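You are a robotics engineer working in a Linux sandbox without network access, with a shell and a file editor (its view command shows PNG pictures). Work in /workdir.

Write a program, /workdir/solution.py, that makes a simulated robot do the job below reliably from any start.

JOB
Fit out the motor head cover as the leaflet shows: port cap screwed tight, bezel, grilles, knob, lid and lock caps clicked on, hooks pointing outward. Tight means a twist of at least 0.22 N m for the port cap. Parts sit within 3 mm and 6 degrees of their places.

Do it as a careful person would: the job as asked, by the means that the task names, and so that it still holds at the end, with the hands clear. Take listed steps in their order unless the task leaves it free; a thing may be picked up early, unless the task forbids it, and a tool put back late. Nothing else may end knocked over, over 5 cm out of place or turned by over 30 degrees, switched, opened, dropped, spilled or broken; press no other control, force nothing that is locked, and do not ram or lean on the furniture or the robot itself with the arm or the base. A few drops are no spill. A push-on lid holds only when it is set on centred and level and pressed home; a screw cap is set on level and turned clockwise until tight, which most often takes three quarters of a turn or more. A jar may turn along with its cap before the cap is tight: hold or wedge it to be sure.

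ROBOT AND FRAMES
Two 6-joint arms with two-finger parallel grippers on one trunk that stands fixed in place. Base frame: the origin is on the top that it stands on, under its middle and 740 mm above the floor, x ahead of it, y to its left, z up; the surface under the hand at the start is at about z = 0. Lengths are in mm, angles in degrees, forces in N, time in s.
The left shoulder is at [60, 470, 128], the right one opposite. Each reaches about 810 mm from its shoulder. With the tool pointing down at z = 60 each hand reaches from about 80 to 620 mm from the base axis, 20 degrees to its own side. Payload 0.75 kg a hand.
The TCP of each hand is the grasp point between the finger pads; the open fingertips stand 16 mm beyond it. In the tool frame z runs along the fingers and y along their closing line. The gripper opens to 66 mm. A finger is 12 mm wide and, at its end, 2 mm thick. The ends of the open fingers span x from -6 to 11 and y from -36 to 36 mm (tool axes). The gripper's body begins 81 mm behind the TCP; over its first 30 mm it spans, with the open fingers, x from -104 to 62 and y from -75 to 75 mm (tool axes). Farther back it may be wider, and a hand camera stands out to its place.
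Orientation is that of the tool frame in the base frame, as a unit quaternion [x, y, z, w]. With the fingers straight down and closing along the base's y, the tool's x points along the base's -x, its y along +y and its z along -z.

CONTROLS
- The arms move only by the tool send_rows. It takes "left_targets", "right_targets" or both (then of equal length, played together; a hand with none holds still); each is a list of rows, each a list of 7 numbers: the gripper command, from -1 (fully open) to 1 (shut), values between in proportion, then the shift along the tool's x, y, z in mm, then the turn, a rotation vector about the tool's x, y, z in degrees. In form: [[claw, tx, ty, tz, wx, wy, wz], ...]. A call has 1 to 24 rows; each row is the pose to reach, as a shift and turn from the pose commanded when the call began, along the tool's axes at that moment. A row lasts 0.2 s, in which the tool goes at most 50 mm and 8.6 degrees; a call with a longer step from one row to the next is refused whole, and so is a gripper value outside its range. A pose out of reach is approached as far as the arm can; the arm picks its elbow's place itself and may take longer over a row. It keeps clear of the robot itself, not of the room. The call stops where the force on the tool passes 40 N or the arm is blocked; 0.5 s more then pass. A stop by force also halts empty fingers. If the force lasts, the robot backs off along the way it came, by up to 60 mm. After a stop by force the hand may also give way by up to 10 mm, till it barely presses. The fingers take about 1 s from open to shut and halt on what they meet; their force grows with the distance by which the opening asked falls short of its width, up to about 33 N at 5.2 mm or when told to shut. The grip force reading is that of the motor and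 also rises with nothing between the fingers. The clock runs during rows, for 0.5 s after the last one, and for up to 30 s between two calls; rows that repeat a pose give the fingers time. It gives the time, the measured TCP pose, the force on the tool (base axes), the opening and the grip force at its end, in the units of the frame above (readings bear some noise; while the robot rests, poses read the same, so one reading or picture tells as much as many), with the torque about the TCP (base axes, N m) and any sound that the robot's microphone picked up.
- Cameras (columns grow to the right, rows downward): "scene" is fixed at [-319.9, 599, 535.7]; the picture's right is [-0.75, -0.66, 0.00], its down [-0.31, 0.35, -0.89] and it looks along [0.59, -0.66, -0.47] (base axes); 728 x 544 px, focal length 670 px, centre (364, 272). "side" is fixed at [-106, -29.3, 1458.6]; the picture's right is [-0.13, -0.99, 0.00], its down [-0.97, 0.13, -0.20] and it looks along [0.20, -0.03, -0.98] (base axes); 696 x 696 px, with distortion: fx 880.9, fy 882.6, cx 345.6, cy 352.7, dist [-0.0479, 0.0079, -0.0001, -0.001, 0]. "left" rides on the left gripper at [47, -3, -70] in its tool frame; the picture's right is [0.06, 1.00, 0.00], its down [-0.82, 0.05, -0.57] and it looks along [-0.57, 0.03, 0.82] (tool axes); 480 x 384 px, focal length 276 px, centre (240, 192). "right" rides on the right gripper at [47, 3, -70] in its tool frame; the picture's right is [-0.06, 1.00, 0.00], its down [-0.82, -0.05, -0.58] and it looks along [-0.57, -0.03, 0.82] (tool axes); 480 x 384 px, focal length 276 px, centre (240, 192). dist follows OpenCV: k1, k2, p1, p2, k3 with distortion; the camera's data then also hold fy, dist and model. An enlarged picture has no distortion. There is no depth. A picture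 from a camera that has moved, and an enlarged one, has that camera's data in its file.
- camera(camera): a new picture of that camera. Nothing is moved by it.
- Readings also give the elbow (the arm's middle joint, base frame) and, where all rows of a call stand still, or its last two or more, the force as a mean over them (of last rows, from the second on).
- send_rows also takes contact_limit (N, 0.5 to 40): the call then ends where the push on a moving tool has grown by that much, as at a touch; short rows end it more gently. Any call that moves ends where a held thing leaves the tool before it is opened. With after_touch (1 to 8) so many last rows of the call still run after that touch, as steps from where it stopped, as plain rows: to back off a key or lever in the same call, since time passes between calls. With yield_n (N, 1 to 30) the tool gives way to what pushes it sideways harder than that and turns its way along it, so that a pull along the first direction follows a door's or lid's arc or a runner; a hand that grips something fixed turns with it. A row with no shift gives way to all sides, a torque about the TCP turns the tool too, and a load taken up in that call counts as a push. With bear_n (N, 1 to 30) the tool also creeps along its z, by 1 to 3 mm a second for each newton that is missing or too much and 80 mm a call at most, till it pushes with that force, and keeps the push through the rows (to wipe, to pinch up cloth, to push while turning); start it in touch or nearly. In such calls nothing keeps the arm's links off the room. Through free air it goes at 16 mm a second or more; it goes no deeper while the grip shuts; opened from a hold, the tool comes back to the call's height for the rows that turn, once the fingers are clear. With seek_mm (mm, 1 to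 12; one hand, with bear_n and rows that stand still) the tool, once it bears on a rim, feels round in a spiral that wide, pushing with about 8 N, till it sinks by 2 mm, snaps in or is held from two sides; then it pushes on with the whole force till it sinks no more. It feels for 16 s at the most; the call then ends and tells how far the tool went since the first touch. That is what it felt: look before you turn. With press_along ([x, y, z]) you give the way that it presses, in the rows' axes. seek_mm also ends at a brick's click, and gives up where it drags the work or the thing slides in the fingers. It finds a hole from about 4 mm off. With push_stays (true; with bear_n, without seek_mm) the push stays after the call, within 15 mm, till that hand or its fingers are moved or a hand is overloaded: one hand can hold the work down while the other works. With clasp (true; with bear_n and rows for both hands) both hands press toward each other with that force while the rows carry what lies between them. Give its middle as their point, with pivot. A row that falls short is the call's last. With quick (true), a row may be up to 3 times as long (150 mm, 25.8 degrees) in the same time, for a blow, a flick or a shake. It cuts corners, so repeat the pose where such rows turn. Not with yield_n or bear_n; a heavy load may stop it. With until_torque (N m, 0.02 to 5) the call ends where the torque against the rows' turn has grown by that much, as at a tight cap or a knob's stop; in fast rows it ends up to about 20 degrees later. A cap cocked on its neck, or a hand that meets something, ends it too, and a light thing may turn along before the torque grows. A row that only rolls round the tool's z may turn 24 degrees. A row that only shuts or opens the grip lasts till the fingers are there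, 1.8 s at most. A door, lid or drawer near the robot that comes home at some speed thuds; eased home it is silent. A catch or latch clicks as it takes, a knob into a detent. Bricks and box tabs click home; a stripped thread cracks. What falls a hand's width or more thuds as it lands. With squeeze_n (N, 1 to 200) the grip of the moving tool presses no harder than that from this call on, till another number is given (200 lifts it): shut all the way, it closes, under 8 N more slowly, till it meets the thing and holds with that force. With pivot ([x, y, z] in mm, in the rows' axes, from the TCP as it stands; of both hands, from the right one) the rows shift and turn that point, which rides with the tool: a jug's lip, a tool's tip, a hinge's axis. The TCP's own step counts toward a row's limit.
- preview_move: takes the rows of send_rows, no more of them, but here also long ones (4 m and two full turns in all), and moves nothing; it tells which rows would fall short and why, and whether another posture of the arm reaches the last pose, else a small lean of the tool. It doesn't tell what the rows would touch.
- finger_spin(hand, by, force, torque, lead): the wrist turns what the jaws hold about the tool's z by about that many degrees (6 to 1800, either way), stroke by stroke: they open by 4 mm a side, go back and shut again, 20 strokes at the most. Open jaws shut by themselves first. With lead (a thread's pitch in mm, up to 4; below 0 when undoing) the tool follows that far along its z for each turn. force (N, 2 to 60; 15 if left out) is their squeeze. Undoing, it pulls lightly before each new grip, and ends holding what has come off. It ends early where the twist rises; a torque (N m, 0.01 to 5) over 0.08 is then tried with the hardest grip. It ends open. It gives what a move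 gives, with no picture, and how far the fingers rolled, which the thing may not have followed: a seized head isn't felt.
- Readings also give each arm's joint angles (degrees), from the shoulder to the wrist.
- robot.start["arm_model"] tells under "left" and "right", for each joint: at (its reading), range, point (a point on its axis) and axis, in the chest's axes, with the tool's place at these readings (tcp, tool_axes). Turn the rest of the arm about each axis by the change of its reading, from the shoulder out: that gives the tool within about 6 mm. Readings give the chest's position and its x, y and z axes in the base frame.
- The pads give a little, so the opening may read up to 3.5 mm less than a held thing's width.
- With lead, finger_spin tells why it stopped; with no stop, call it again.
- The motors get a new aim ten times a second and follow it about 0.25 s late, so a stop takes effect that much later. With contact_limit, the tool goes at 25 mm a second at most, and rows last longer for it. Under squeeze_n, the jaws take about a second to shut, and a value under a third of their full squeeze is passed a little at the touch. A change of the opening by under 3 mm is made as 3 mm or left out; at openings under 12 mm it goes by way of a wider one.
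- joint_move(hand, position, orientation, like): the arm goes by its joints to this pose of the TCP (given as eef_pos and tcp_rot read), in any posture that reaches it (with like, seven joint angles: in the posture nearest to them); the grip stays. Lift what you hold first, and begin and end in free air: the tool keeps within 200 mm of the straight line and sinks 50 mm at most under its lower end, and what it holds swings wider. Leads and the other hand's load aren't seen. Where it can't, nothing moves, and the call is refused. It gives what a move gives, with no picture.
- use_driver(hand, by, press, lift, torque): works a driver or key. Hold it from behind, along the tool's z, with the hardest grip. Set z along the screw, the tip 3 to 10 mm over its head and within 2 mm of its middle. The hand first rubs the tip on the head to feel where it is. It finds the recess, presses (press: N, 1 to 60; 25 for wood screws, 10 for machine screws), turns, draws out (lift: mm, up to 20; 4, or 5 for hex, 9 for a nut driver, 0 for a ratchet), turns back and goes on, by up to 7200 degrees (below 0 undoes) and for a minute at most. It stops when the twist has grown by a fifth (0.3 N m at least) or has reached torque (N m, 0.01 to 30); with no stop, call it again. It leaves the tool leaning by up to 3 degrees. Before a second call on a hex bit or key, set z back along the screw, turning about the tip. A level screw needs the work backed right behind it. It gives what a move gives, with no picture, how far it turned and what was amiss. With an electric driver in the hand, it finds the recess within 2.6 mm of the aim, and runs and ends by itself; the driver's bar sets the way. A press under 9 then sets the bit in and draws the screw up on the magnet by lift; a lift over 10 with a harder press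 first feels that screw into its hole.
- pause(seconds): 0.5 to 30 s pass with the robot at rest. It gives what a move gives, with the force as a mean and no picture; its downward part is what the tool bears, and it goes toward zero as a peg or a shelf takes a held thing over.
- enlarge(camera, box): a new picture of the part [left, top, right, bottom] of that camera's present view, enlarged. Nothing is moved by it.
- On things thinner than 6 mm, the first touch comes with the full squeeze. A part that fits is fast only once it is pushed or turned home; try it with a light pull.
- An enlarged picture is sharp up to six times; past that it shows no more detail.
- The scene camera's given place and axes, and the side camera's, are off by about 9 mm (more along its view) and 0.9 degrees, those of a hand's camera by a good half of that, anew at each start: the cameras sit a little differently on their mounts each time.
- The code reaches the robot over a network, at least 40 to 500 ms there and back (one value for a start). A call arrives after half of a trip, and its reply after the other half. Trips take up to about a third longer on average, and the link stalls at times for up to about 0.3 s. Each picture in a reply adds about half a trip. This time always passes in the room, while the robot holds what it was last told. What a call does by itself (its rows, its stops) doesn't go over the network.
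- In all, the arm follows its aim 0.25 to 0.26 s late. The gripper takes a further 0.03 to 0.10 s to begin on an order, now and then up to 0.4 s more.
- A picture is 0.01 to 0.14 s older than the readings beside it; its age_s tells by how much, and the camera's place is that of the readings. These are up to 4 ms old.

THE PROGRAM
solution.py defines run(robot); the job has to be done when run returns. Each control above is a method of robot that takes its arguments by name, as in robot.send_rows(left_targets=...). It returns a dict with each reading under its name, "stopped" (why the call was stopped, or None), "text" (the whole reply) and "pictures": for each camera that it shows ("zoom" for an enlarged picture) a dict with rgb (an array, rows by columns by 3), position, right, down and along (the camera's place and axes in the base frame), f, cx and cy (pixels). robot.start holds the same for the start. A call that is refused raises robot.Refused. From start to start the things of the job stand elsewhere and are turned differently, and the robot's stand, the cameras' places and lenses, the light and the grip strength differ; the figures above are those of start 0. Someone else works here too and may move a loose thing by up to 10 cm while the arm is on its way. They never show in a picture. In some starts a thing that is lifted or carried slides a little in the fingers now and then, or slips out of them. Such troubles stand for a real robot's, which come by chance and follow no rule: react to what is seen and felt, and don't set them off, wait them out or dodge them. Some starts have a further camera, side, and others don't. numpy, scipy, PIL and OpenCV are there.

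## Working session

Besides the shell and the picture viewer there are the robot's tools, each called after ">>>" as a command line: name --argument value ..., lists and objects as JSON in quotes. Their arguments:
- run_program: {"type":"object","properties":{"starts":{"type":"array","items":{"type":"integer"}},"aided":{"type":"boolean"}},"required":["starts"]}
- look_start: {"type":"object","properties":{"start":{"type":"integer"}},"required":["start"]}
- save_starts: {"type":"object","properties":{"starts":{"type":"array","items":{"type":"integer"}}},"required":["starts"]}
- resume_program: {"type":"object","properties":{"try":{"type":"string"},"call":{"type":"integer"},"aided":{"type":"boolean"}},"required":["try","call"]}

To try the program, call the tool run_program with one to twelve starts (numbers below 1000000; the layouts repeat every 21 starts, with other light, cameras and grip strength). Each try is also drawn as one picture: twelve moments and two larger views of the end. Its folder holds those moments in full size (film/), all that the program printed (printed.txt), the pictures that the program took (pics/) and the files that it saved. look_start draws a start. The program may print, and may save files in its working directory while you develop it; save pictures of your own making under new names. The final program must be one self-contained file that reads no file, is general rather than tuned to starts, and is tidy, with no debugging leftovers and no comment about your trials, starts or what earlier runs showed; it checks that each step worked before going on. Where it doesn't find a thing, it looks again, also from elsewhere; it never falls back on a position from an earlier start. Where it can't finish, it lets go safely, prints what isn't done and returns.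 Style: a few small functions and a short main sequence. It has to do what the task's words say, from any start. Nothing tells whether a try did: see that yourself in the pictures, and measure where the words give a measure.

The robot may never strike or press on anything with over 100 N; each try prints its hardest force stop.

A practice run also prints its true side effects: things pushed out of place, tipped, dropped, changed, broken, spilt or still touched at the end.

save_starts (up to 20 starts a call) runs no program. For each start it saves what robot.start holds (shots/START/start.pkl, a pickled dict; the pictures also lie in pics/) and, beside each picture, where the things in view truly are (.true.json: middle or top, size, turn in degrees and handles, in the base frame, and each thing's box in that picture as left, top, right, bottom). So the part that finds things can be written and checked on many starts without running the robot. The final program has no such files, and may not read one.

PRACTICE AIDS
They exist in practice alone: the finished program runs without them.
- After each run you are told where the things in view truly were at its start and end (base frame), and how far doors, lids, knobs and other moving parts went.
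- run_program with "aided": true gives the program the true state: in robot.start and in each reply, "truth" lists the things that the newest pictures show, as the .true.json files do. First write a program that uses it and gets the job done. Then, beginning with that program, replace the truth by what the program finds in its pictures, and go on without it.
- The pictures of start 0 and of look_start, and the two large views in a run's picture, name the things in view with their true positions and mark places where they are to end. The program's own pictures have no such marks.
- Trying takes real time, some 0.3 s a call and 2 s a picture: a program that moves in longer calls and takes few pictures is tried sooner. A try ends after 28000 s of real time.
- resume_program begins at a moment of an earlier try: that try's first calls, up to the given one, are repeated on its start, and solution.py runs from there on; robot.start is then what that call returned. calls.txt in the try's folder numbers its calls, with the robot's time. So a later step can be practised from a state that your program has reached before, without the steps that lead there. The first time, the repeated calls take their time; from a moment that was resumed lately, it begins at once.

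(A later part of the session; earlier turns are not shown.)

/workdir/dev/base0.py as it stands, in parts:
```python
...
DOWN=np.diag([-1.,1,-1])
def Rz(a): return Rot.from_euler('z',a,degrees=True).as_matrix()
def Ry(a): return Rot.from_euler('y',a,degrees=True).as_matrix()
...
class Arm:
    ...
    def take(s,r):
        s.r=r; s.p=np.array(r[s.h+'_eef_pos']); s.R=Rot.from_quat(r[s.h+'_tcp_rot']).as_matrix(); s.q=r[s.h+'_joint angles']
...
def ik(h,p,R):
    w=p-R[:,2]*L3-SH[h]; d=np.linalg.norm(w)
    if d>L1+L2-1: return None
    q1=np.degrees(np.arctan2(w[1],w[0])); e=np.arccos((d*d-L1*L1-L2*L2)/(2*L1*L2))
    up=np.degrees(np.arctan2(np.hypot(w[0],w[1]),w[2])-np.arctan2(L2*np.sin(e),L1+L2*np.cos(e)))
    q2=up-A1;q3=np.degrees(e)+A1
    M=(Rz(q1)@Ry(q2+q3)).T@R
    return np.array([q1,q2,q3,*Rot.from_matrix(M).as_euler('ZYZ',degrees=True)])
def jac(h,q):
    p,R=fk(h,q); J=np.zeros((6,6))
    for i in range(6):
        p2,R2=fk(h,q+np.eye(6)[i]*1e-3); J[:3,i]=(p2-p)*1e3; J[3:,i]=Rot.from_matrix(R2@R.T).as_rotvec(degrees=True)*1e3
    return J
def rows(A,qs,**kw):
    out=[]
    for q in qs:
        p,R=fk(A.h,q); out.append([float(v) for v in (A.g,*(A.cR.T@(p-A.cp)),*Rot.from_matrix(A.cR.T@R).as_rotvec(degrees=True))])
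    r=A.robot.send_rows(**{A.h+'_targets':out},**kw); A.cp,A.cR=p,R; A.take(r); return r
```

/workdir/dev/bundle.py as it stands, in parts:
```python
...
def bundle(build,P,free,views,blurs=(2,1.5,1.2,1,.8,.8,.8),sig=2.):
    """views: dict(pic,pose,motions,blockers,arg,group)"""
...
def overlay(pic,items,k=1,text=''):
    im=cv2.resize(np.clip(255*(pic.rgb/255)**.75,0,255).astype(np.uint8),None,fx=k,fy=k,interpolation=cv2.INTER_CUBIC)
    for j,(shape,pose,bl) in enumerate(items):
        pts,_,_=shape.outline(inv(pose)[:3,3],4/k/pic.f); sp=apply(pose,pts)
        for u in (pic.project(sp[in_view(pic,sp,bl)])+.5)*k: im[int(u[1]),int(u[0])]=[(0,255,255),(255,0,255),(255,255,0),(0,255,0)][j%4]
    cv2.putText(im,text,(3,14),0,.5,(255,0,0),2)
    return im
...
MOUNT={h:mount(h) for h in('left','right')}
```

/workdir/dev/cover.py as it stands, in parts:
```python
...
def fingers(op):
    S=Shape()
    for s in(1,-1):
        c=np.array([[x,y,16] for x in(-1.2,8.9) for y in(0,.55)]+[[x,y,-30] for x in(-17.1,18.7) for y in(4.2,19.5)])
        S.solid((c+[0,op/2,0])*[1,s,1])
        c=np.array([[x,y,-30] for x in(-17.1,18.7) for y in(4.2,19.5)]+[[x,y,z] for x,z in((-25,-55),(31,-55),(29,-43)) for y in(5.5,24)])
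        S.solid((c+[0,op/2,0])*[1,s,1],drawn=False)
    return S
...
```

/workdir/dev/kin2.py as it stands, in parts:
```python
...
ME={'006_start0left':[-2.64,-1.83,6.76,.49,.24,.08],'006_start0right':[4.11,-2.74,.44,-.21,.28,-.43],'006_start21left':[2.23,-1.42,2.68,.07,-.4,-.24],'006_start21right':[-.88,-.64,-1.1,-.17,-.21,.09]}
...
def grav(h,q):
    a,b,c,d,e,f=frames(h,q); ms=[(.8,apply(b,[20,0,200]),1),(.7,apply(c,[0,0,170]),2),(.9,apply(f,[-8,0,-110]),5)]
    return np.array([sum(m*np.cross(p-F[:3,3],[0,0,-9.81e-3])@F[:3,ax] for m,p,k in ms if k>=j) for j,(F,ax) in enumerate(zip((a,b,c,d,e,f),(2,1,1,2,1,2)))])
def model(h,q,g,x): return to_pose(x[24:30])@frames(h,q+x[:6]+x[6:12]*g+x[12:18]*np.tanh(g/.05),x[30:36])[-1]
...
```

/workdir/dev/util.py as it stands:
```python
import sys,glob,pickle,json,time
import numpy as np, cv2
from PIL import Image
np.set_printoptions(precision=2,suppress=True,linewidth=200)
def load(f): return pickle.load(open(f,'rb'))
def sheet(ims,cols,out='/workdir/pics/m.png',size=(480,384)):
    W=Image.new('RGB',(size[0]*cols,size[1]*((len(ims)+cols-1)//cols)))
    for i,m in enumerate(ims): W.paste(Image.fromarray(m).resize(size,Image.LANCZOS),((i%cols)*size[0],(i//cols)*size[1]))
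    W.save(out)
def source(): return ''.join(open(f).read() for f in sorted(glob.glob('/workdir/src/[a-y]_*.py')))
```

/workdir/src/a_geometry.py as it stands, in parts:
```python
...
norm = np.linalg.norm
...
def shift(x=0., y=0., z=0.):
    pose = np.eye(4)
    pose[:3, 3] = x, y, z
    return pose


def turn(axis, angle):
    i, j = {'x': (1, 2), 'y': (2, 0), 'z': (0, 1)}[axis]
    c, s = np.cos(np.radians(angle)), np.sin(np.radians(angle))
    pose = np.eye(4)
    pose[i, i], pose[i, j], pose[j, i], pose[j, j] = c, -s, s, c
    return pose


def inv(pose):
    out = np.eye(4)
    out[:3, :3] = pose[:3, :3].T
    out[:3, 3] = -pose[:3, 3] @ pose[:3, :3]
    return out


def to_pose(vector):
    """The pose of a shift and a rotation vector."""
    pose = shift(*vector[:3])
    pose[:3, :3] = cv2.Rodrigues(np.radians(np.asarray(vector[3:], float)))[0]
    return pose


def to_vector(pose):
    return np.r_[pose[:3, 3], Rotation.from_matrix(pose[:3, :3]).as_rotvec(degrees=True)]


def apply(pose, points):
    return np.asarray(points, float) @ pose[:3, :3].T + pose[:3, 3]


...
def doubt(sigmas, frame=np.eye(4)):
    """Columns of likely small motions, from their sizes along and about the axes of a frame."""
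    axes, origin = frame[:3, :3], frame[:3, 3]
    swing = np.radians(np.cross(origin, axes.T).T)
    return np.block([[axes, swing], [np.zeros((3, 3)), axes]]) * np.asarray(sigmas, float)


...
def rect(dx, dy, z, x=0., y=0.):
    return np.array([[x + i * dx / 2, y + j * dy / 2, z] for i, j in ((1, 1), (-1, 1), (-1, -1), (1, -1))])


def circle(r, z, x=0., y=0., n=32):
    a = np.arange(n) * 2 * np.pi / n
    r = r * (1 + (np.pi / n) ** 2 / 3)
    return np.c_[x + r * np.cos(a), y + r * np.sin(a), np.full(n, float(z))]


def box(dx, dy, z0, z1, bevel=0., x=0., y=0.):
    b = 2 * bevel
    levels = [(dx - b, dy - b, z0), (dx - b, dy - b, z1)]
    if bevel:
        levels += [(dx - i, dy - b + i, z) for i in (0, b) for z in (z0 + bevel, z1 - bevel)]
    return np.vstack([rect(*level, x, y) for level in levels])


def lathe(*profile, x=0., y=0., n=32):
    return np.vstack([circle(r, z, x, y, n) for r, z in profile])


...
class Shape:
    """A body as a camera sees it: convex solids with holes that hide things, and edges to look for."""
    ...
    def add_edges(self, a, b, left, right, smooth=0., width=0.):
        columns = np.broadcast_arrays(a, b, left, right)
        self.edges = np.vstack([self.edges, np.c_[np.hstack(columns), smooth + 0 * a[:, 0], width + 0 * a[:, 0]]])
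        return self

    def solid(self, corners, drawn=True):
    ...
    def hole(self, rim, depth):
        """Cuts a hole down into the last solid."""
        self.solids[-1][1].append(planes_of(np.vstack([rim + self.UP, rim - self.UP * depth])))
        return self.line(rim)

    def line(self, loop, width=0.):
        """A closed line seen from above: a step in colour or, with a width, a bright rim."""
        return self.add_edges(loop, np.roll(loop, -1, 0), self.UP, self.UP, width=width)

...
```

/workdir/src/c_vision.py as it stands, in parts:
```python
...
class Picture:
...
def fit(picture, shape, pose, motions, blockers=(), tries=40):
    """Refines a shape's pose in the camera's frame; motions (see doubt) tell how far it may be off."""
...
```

```bash
cd /workdir/dev && cat > parts.py <<'EOF'
from kin2 import *
KIN={'left':np.r_[-1.19,-0.19,-0.51,1.62,-1.13,1.71, 0,0.02,0.1,0.07,0.1,0, [0]*6, -0.24,0.07,0.1,-0.1,0.08,0.17, -0.09,-0.01,-0.85,-0.08,0.15,0, -0.12,0.23,0.37,-0.65,0.09,0],
'right':np.r_[-1.72,-0.66,0.01,3.05,2.88,0.36, 0,0.01,-0.01,0.28,0.24,0,[0]*6, 0.3,0.12,0.26,-0.12,-0.13,-0.17, 0.07,0.01,0.87,0.28,0.53,0, -0.22,0.05,0.91,0.74,-0.65,0]}
def cyl(r,h,b,z0=0,**k): return lathe((r,z0),(r,h-b),(r-b,h),**k)
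def switch(P,a=None):
    S=Shape().solid(box(28,20,0,P['h'],P['b']))
    for s in(1,-1): S.solid(apply(shift(s*P['rx'],0,P['rz'])@turn('y',-s*P['ra']),box(P['rl'],P['rw'],-5,0,P['rb'])))
    return S
def lens(P,a=None): return Shape().solid(lathe((P['r'],0),(P['r'],P['h1']),(P['r2'],P['h2']),(0.01,24)))
def ctl(P,a=None): return Shape().solid(box(28,26,0,P['h'],P['b'])).solid(cyl(P['r1'],P['h1'],.8,P['h'],n=20)).solid(cyl(P['r2'],P['h2'],.8,P['h1'],n=20))
def outlet(P,a=None): return Shape().solid(box(36,36,0,P['h'],P['b'])).solid(cyl(P['r'],P['h2'],P['b2'],P['h'])).line(circle(P['hr'],P['h2'],0,P['hy'],12)).line(circle(P['hr'],P['h2'],0,-P['hy'],12))
def cap(P,a=None): return Shape().solid(lathe((P['r'],0),(P['r'],P['h']-P['b']),(P['r']-P['b2'],P['h'])))
def seal(P,a=None): return Shape().solid(lathe((P['r']-P['b'],0),(P['r'],P['b2']),(P['r'],P['h']-P['b2']),(P['r']-P['b'],P['h']))).hole(circle(P['ri'],P['h']),12).line(circle(P['ri2'],P['zi']))
def filt(P,a=None):
    S=Shape().solid(box(P['dx'],P['dy'],0,P['h'],P['b'])).line(rect(P['ix'],P['iy'],P['h']))
    return S
def hook(P,a=None): return Shape().solid(box(22,P['w'],0,P['h'],P['b'])).solid(box(P['ax'],P['l'],P['z0'],P['h']-.05,P['b'],0,-P['w']/2-P['l']/2+3))
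def grille(P,a=None):
    S=Shape().solid(box(P['dx'],P['dy'],0,P['h'],P['b']))
    for k in(-1.5,-.5,.5,1.5): S.line(rect(P['sw'],P['iy'],P['h'],k*P['pitch']))
    for s in(1,-1): S.add_edges(np.array([[s*P['ix']/2,-P['iy']/2,P['h']]]),np.array([[s*P['ix']/2,P['iy']/2,P['h']]]),S.UP,S.UP)
    return S
def bezel(P,a=None):
    S=Shape().solid(box(P['dx'],P['dy'],0,P['h'],P['b'])); h=P['h']; o=P['o']
    for y in(63,35): S.hole(rect(P['sx'],P['sy'],h,0,y+o),25)
    return S.hole(circle(P['r1'],h,0,11+o,20),25).hole(circle(P['r2'],h,0,-17+o,20),25).hole(circle(P['r3'],h,0,-55+o),25)
def handle(P,a=None):
    S=Shape().solid(box(P['bx'],P['by'],P['z0'],P['h'],P['b']))
    for s in(1,-1):
        S.solid(box(P['ux'],P['uy'],2,P['z0']+4,P['b2'],0,s*P['uc'])).solid(box(P['fx'],P['fy'],0,P['fh'],.3,0,s*(93-P['fy']/2))).hole(circle(P['r'],P['fh'],0,s*80,20),12)
    return S
M={'switch':(switch,dict(h=20,b=1,rx=5.5,rz=26,ra=10,rl=11,rw=15,rb=1),[],[1]),
'lens':(lens,dict(r=6,h1=20.5,r2=3.6,h2=23),['r'],[2]),'ctl':(ctl,dict(h=15,b=1,r1=4.5,h1=18,r2=2.5,h2=32),[],[3]),
'outlet':(outlet,dict(h=16,b=1.2,r=16,h2=30,b2=1.2,hr=2.5,hy=9.5),[],[4]),'seal':(seal,dict(r=23,b=.8,b2=1,h=9,ri=17.7,ri2=17,zi=1),['r'],[5]),
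'filter':(filt,dict(dx=39,dy=55,h=20,b=.8,ix=33.5,iy=49.5),['dy'],[7]),'hook':(hook,dict(w=14,h=42,b=1.2,ax=21.8,l=22,z0=35),[],[8,10]),
'knob':(cap,dict(r=12.6,h=16,b=1.5,b2=1.5),['r'],[12]),'lid':(cap,dict(r=19.5,h=14,b=1.5,b2=1.5),['r'],[13]),'cap':(cap,dict(r=21.5,h=22,b=1.5,b2=1.5),['r'],[14]),
'grille':(grille,dict(dx=50,dy=66,h=24,b=.4,sw=7,pitch=10.5,ix=45.5,iy=61.5),['dy'],[15]),'lock':(cap,dict(r=10,h=16,b=1.5,b2=1.5),['r'],[16]),
'bezel':(bezel,dict(dx=50,dy=162,h=21,b=.4,o=0,sx=30,sy=22,r1=7,r2=6,r3=17.5),['dy'],[11]),
'handle':(handle,dict(bx=22,by=136,z0=44,h=60,b=2,ux=20,uy=14,uc=61,b2=1.5,fx=24,fy=28,fh=8,r=5.5),[],[6])}
def truthpose(t):
    T=shift(*t['centre'][:2],0)@turn('z',t['yaw']+90)
    return T@shift(0,9.5,0) if 'hook' in t['name'] else T
if __name__=='__main__':
    TR=json.load(open('../shots/0/pics/000_side.true.json'))['things']+[dict(name='lock',centre=[246,-276,8],yaw=0)]
    ims=[]
    allp=[]
    for f in sorted(glob.glob('../runs/005_start0/part*.pkl')):
        d=load(f); h=d['h']; q=base0.ik(h,d['p'],d['R']); Mt=MOUNT[h]@to_pose(ME['006_start0'+h])
        if abs(d['q'][5]-q[4])>5: continue
        allp.append((f.split('part')[-1][:-4],d,model(h,q,grav(h,q),KIN[h])@Mt@to_pose(KIN[h][18:24]),Mt))
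    for k in sys.argv[1:] or M:
        b,P,fixed,idx=M[k]; S=b(P); views=[]
        for i in idx:
            W=truthpose(TR[i])
            for name,d,cam,Mt in allp:
                T=inv(cam)@W
                if not(name.startswith(f'{i}_') or k in('bezel','handle') and 'z' not in name and norm(T[:3,3])<300): continue
                pic=Picture(d['pic']); bl=[(fingers(66.),inv(Mt),1.)]
                if 'z' in name: f=fit(pic,S,last,doubt([.3,.3,.3,.2,.2,2]),bl)
                else: f=fit(pic,S,T,doubt([3,3,2,.3,.3,2]),bl,100); last=f.pose
                if f.count>40: views.append(dict(pic=pic,pose=f.pose,motions=doubt([3,3,3,.3,.3,2]),blockers=bl,name=name,T=T,scale=1.5 if 'z' in name else 1))
        print(k,end=' '); P=bundle(b,P,[x for x in P if x not in fixed],views,blurs=(4,3,3,2,2,1.5,1.5,1,1,.8,.8))
        print('    ',[to_vector(inv(v['T'])@v['pose'])[[0,1,2,5]].round(1).tolist() for v in views if 'z' in v['name'] or k in('bezel','handle')][:4])
        for v in [v for v in views if 'z' in v['name'] or k in('bezel','handle') and v['name'].startswith(f'{idx[0]}_')][-2:]: ims.append(overlay(v['pic'],[(b(P),v['pose'],v['blockers'])],1))
    sheet(ims[1::2] if len(ims)>8 else ims,4)
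EOF
sed -i 's|pts,_,_=shape.outline(inv(pose)\[:3,3\],4/k/pic.f)|pts,_,_=shape.outline(inv(pose)[:3,3],2/k/pic.f)|' bundle.py; time python3 parts.py
```

```text
switch h=19.85(0.08), b=-0.00(0.02), rx=5.01(0.02), rz=25.07(0.08), ra=7.79(0.33), rl=11.20(0.05), rw=14.76(0.04), rb=0.56(0.02) | score 0.47 rms 0.72
     [[0.9, 0.4, 0.5, -0.9], [1.4, -0.7, -0.8, -0.8]]
lens h1=22.11(0.11), r2=3.64(0.02), h2=25.21(0.12) | score 0.68 rms 0.49
     [[0.8, -0.4, -1.0, 1.6], [0.5, -2.4, -2.0, -3.0]]
ctl h=16.78(0.13), b=1.10(0.02), r1=5.02(0.02), h1=21.75(0.16), r2=2.96(0.02), h2=31.62(0.19) | score 0.57 rms 0.67
     [[2.5, -1.0, -0.3, -1.2], [2.5, -0.1, -1.5, -1.1]]
outlet h=13.96(0.33), b=-0.26(0.20), r=16.20(0.18), h2=28.62(0.24), b2=1.21(0.02), hr=2.42(0.04), hy=9.61(0.11) | score 0.54 rms 0.51
     [[3.4, 0.5, -1.1, -1.3], [2.3, 0.4, -1.7, -1.2]]
seal b=0.80(2.00), b2=-0.44(0.07), h=6.85(0.19), ri=17.34(0.02), ri2=17.39(0.06), zi=-0.07(0.22) | score 0.80 rms 0.32
     [[-6.9, -2.0, -1.2, -0.9], [-7.3, -2.0, -2.0, -0.9]]
filter dx=38.48(0.07), h=18.36(0.21), b=-0.98(0.09), ix=33.50(2.00), iy=49.50(2.00) | score 0.75 rms 0.30
     [[-3.9, 0.6, -5.2, -0.4], [-5.4, 2.0, -5.5, -0.7]]
hook w=14.04(0.03), h=42.08(0.13), b=1.35(0.01), ax=20.88(0.05), l=21.66(0.04), z0=35.19(0.12) | score 0.55 rms 0.61
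     [[5.8, 3.5, -1.2, -0.7], [4.7, 3.3, -2.4, -0.6], [-7.9, -0.2, -1.7, -1.1], [-7.4, -0.4, -2.7, -0.9]]
knob h=15.27(0.06), b=1.73(0.05), b2=1.52(0.03) | score 0.43 rms 0.75
     [[-0.7, 0.2, 2.4, -2.5], [-0.2, 2.5, 1.6, 4.8]]
lid h=14.18(0.07), b=1.89(0.05), b2=1.38(0.02) | score 0.71 rms 0.44
     [[2.1, 1.0, -0.7, 0.4], [2.3, 0.4, -1.9, 0.4]]
cap h=22.65(0.12), b=1.91(0.06), b2=1.08(0.03) | score 0.36 rms 0.83
     [[-7.9, 0.0, -2.7, -4.1], [-7.3, -1.2, -3.4, 0.4]]
grille dx=47.72(0.07), h=27.87(0.36), b=1.22(0.03), sw=7.57(0.03), pitch=10.86(0.02), ix=45.13(0.09), iy=64.40(0.11) | score 0.70 rms 0.48
     [[-6.5, 1.6, -4.6, -1.1], [-7.2, 1.6, -4.9, -1.0]]
lock h=18.22(0.07), b=1.61(0.03), b2=1.46(0.02) | score 0.62 rms 0.47
     [[0.1, 6.3, -2.1, 1.1], [-0.1, 6.3, -3.0, -4.2]]
bezel dx=49.98(0.07), h=20.12(0.07), b=0.01(0.02), o=-0.06(0.08), sx=28.73(0.10), sy=21.09(0.08), r1=6.30(0.05), r2=5.36(0.06), r3=16.14(0.04) | score 0.76 rms 0.38
     [[2.0, -1.7, -0.2, -0.7], [1.9, -1.6, -0.4, -0.6], [2.8, -1.7, -0.9, -1.0], [2.7, -2.5, -0.4, -0.6]]
handle bx=23.64(0.09), by=131.64(0.20), z0=42.30(0.14), h=59.72(0.14), b=3.60(0.04), ux=17.49(0.35), uy=11.37(0.29), uc=58.63(0.08), b2=-1.41(0.14), fx=23.86(0.18), fy=28.00(0.23), fh=7.73(0.11), r=4.63(0.12) | score 0.59 rms 0.55
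     [[2.0, -2.2, -1.3, -0.4], [1.8, -2.3, -1.5, -0.4], [2.5, -2.2, -1.5, -0.5], [1.7, -2.1, -1.1, -0.4]]
real	0m29.195s
user	0m27.211s
sys	0m1.456s
```

View /workdir/pics/m.png

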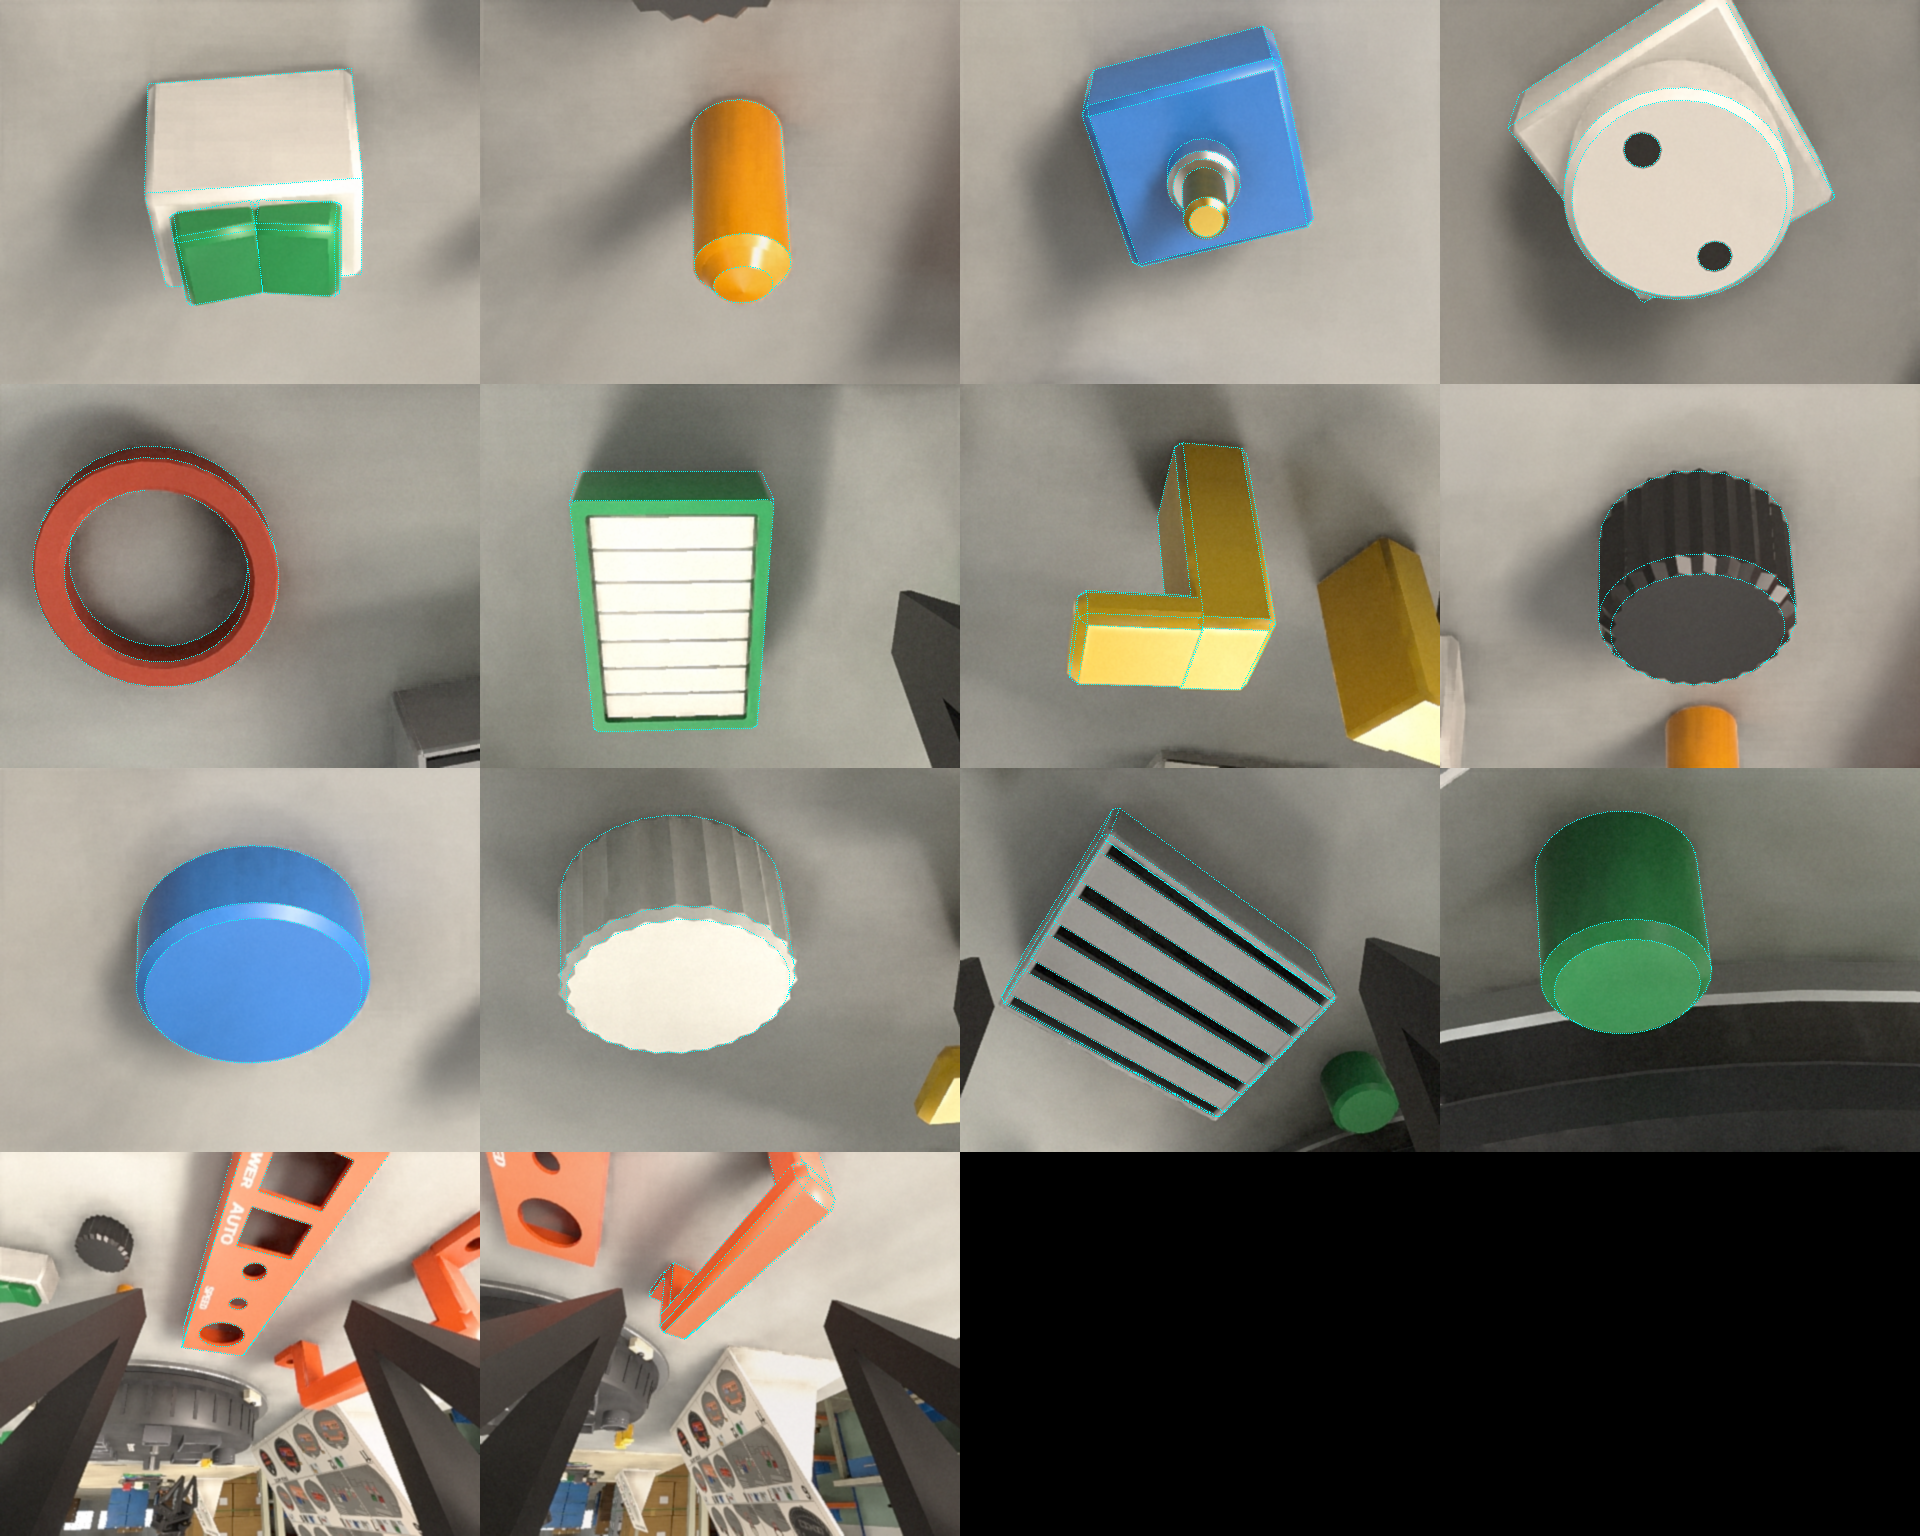

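```bash
cd /workdir
cat dev/base0.py > solution.py; cat >> solution.py <<'EOF'
def run(robot):
    L,R=Arm(robot,'left'),Arm(robot,'right'); log=[]; rng=np.random.default_rng(0)
    def jm(A,p,Rt):
        r=robot.joint_move(hand=A.h,position=p,orientation=[float(v) for v in Rot.from_matrix(Rt).as_quat()]); A.take(r); A.cp,A.cR=np.array(p,float),Rt
    jm(L,[300,420,200],DOWN); jm(R,[260,-70,160],Rz(80)@Ry(-15)@DOWN)
    q0=ik('right',R.cp,R.cR); t0=time.time()
    def do(tag,qs):
        r=rows(R,qs); log.append((tag,np.array(qs)-q0,ik('right',R.p,R.R)-q0,r.get('right_mean force',r['right_ft_force']),r['right_moment'],r['t']))
    for i in range(40): do('step',[q0+rng.normal(size=6)*1.0])
    for i in range(20):
        q=q0+rng.normal(size=6)*1.0; a=np.array([1,1,.5,0,0,0])
        do('dith',[q+a*k for k in (1.2,-1,.8,-.7,.6,-.5,.4,0)])
    last=q
    for i in range(30):
        q=q0+rng.normal(size=6)*1.0
        do('ramp',[last+(q-last)*k/5 for k in range(1,6)]); last=q
        if i<10: do('zero',[q]); do('tiny',[q+1e-3,q]); do('tiny2',[q+.05,q])
    pickle.dump((q0,log),open('jid.pkl','wb')); print(t0,time.time())
EOF
```

```text
(no output)
```

>>> run_program --starts '[0,5]'

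```text
start 0: the program crashed; ended at 38 s after 43 calls; force stops 0; side effects: none; picture: runs/007_start0/film.png
truly, at the start (base frame, mm): red rocker switch middle [98.0, 34.0, 14.0], turned -77.0 degrees; green rocker switch middle [203.0, 176.0, 14.0], turned -89.0 degrees; pilot lens middle [257.0, 166.0, 12.0], turned -80.0 degrees; speed controller middle [164.0, 278.0, 16.0], turned -77.0 degrees; tool outlet middle [92.0, 270.0, 15.0], turned -79.0 degrees; port seal middle [204.0, -535.0, 5.0], turned -110.0 degrees; cover handle middle [424.0, 185.0, 30.0], turned -103.0 degrees; exhaust filter middle [150.0, -328.0, 10.0], turned -99.0 degrees; cord hook middle [432.0, -372.0, 21.0], turned 81.0 degrees; exhaust filter middle [49.0, -317.0, 10.0], turned -54.0 degrees; cord hook middle [426.0, -440.0, 21.0], turned -72.0 degrees; switch bezel middle [326.0, 213.0, 11.0], turned -92.0 degrees; speed knob middle [250.0, 208.0, 8.0], turned -115.0 degrees; outlet lid middle [143.0, 205.0, 7.0], turned -102.0 degrees; port cap middle [433.0, -503.0, 11.0], turned -72.0 degrees; exhaust grille middle [267.0, -345.0, 12.0], turned -72.0 degrees
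truly, at the end (base frame, mm): red rocker switch middle [98.0, 34.0, 14.0], turned -77.0 degrees; green rocker switch middle [203.0, 176.0, 14.0], turned -89.0 degrees; pilot lens middle [257.0, 166.0, 12.0], turned -80.0 degrees; speed controller middle [164.0, 278.0, 16.0], turned -77.0 degrees; tool outlet middle [92.0, 270.0, 15.0], turned -79.0 degrees; port seal middle [204.0, -535.0, 5.0], turned -110.0 degrees; cover handle middle [424.0, 185.0, 30.0], turned -103.0 degrees; exhaust filter middle [150.0, -328.0, 10.0], turned -99.0 degrees; cord hook middle [432.0, -372.0, 21.0], turned 81.0 degrees; exhaust filter middle [49.0, -317.0, 10.0], turned -54.0 degrees; cord hook middle [426.0, -440.0, 21.0], turned -72.0 degrees; switch bezel middle [326.0, 213.0, 11.0], turned -92.0 degrees; speed knob middle [250.0, 208.0, 8.0], turned -115.0 degrees; outlet lid middle [143.0, 205.0, 7.0], turned -102.0 degrees; port cap middle [433.0, -503.0, 11.0], turned -72.0 degrees; exhaust grille middle [267.0, -345.0, 12.0], turned -72.0 degrees
Traceback (most recent call last):
  File "solution.py", line 72, in run
    do('dith',[q+a*k for k in (1.2,-1,.8,-.7,.6,-.5,.4,0)])
    ~~^^^^^^^^^^^^^^^^^^^^^^^^^^^^^^^^^^^^^^^^^^^^^^^^^^^^^
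  File "solution.py", line 68, in do
    r=rows(R,qs); log.append((tag,np.array(qs)-q0,ik('right',R.p,R.R)-q0,r.get('right_mean force',r['right_ft_force']),r['right_moment'],r['t']))
  File "solution.py", line 60, in rows
    r=A.robot.send_rows(**{A.h+'_targets':out},**kw); A.cp,A.cR=p,R; A.take(r); return r
Refused: row 1 steps farther than a row can; nothing moved

start 5: the program crashed; ended at 48 s after 43 calls; force stops 0; side effects: none; picture: runs/007_start5/film.png
truly, at the start (base frame, mm): red rocker switch middle [179.0, 195.0, 14.0], turned -115.0 degrees; green rocker switch middle [99.0, 90.0, 14.0], turned -100.0 degrees; pilot lens middle [305.0, 195.0, 12.0], turned -74.0 degrees; speed controller middle [125.0, 209.0, 16.0], turned -91.0 degrees; tool outlet middle [149.0, 265.0, 15.0], turned -108.0 degrees; port seal middle [230.0, -455.0, 5.0], turned -71.0 degrees; cover handle middle [524.0, 196.0, 30.0], turned -88.0 degrees; exhaust filter middle [248.0, -251.0, 10.0], turned -111.0 degrees; cord hook middle [456.0, -242.0, 21.0], turned 92.0 degrees; exhaust filter middle [115.0, -256.0, 10.0], turned -53.0 degrees; cord hook middle [383.0, -424.0, 21.0], turned -95.0 degrees; switch bezel middle [458.0, 240.0, 11.0], turned -93.0 degrees; speed knob middle [218.0, 252.0, 8.0], turned -84.0 degrees; outlet lid middle [382.0, 238.0, 7.0], turned -70.0 degrees; port cap middle [398.0, -495.0, 11.0], turned -75.0 degrees; exhaust grille middle [325.0, -290.0, 12.0], turned -87.0 degrees
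truly, at the end (base frame, mm): red rocker switch middle [179.0, 195.0, 14.0], turned -115.0 degrees; green rocker switch middle [99.0, 90.0, 14.0], turned -100.0 degrees; pilot lens middle [305.0, 195.0, 12.0], turned -74.0 degrees; speed controller middle [125.0, 209.0, 16.0], turned -91.0 degrees; tool outlet middle [149.0, 265.0, 15.0], turned -108.0 degrees; port seal middle [230.0, -455.0, 5.0], turned -71.0 degrees; cover handle middle [524.0, 196.0, 30.0], turned -88.0 degrees; exhaust filter middle [248.0, -251.0, 10.0], turned -111.0 degrees; cord hook middle [456.0, -242.0, 21.0], turned 92.0 degrees; exhaust filter middle [115.0, -256.0, 10.0], turned -53.0 degrees; cord hook middle [383.0, -424.0, 21.0], turned -95.0 degrees; switch bezel middle [458.0, 240.0, 11.0], turned -93.0 degrees; speed knob middle [218.0, 252.0, 8.0], turned -84.0 degrees; outlet lid middle [382.0, 238.0, 7.0], turned -70.0 degrees; port cap middle [398.0, -495.0, 11.0], turned -75.0 degrees; exhaust grille middle [325.0, -290.0, 12.0], turned -87.0 degrees
Traceback (most recent call last):
  File "solution.py", line 72, in run
    do('dith',[q+a*k for k in (1.2,-1,.8,-.7,.6,-.5,.4,0)])
    ~~^^^^^^^^^^^^^^^^^^^^^^^^^^^^^^^^^^^^^^^^^^^^^^^^^^^^^
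  File "solution.py", line 68, in do
    r=rows(R,qs); log.append((tag,np.array(qs)-q0,ik('right',R.p,R.R)-q0,r.get('right_mean force',r['right_ft_force']),r['right_moment'],r['t']))
  File "solution.py", line 60, in rows
    r=A.robot.send_rows(**{A.h+'_targets':out},**kw); A.cp,A.cR=p,R; A.take(r); return r
Refused: row 1 steps farther than a row can; nothing moved
```

```bash
cd /workdir && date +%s; python3 - <<'EOF'
import sys; sys.path.insert(0,'dev')
from base0 import *
import cv2
np.set_printoptions(precision=2)
W=np.full((600,1800,3),255,np.uint8)
for n,st in enumerate((0,5)):
    q0,log=pickle.load(open(f'runs/007_start{st}/jid.pkl','rb'))
    tag=np.array([l[0] for l in log]); qc=np.array([l[1][-1] for l in log]); qm=np.array([l[2] for l in log]); F=np.array([l[3] for l in log]); Mo=np.array([l[4] for l in log])
    J=jac('right',q0); e=qm-qc; sag=e[tag=='dith'].mean(0); prev=np.roll(qm,1,0)
    for t in('step','dith','ramp'): print(t,e[tag==t].mean(0),e[tag==t].std(0),(e[tag==t]@J[:3].T).std(0))
    for t in('zero','tiny','tiny2'): print(t,(qm-prev)[tag==t].std(0))
    A=np.c_[np.radians(e),np.ones(len(e))]; K=np.linalg.lstsq(A,F@J[:3,:3]*.0573,rcond=None)[0]; print(K.T,(A@K-F@J[:3,:3]*.0573).std(0))
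    for j in range(6):
        cv2.line(W,(j*300,n*300+150),(j*300+290,n*300+150),(200,200,200));cv2.line(W,(j*300+150,n*300),(j*300+150,n*300+290),(200,200,200))
        for t,c in(('step',(0,0,255)),('ramp',(255,0,0)),('dith',(0,160,0))):
            for i in np.nonzero(tag==t)[0]:
                cv2.circle(W,(int(j*300+150+40*(qc[i,j]+sag[j]-prev[i,j])),int(n*300+150-150*(e[i,j]-sag[j]))),2,c,-1)
cv2.imwrite('pics/m.png',W)
EOF
```

```text
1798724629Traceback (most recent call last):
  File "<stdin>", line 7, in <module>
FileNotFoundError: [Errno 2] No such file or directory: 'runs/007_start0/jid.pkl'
```

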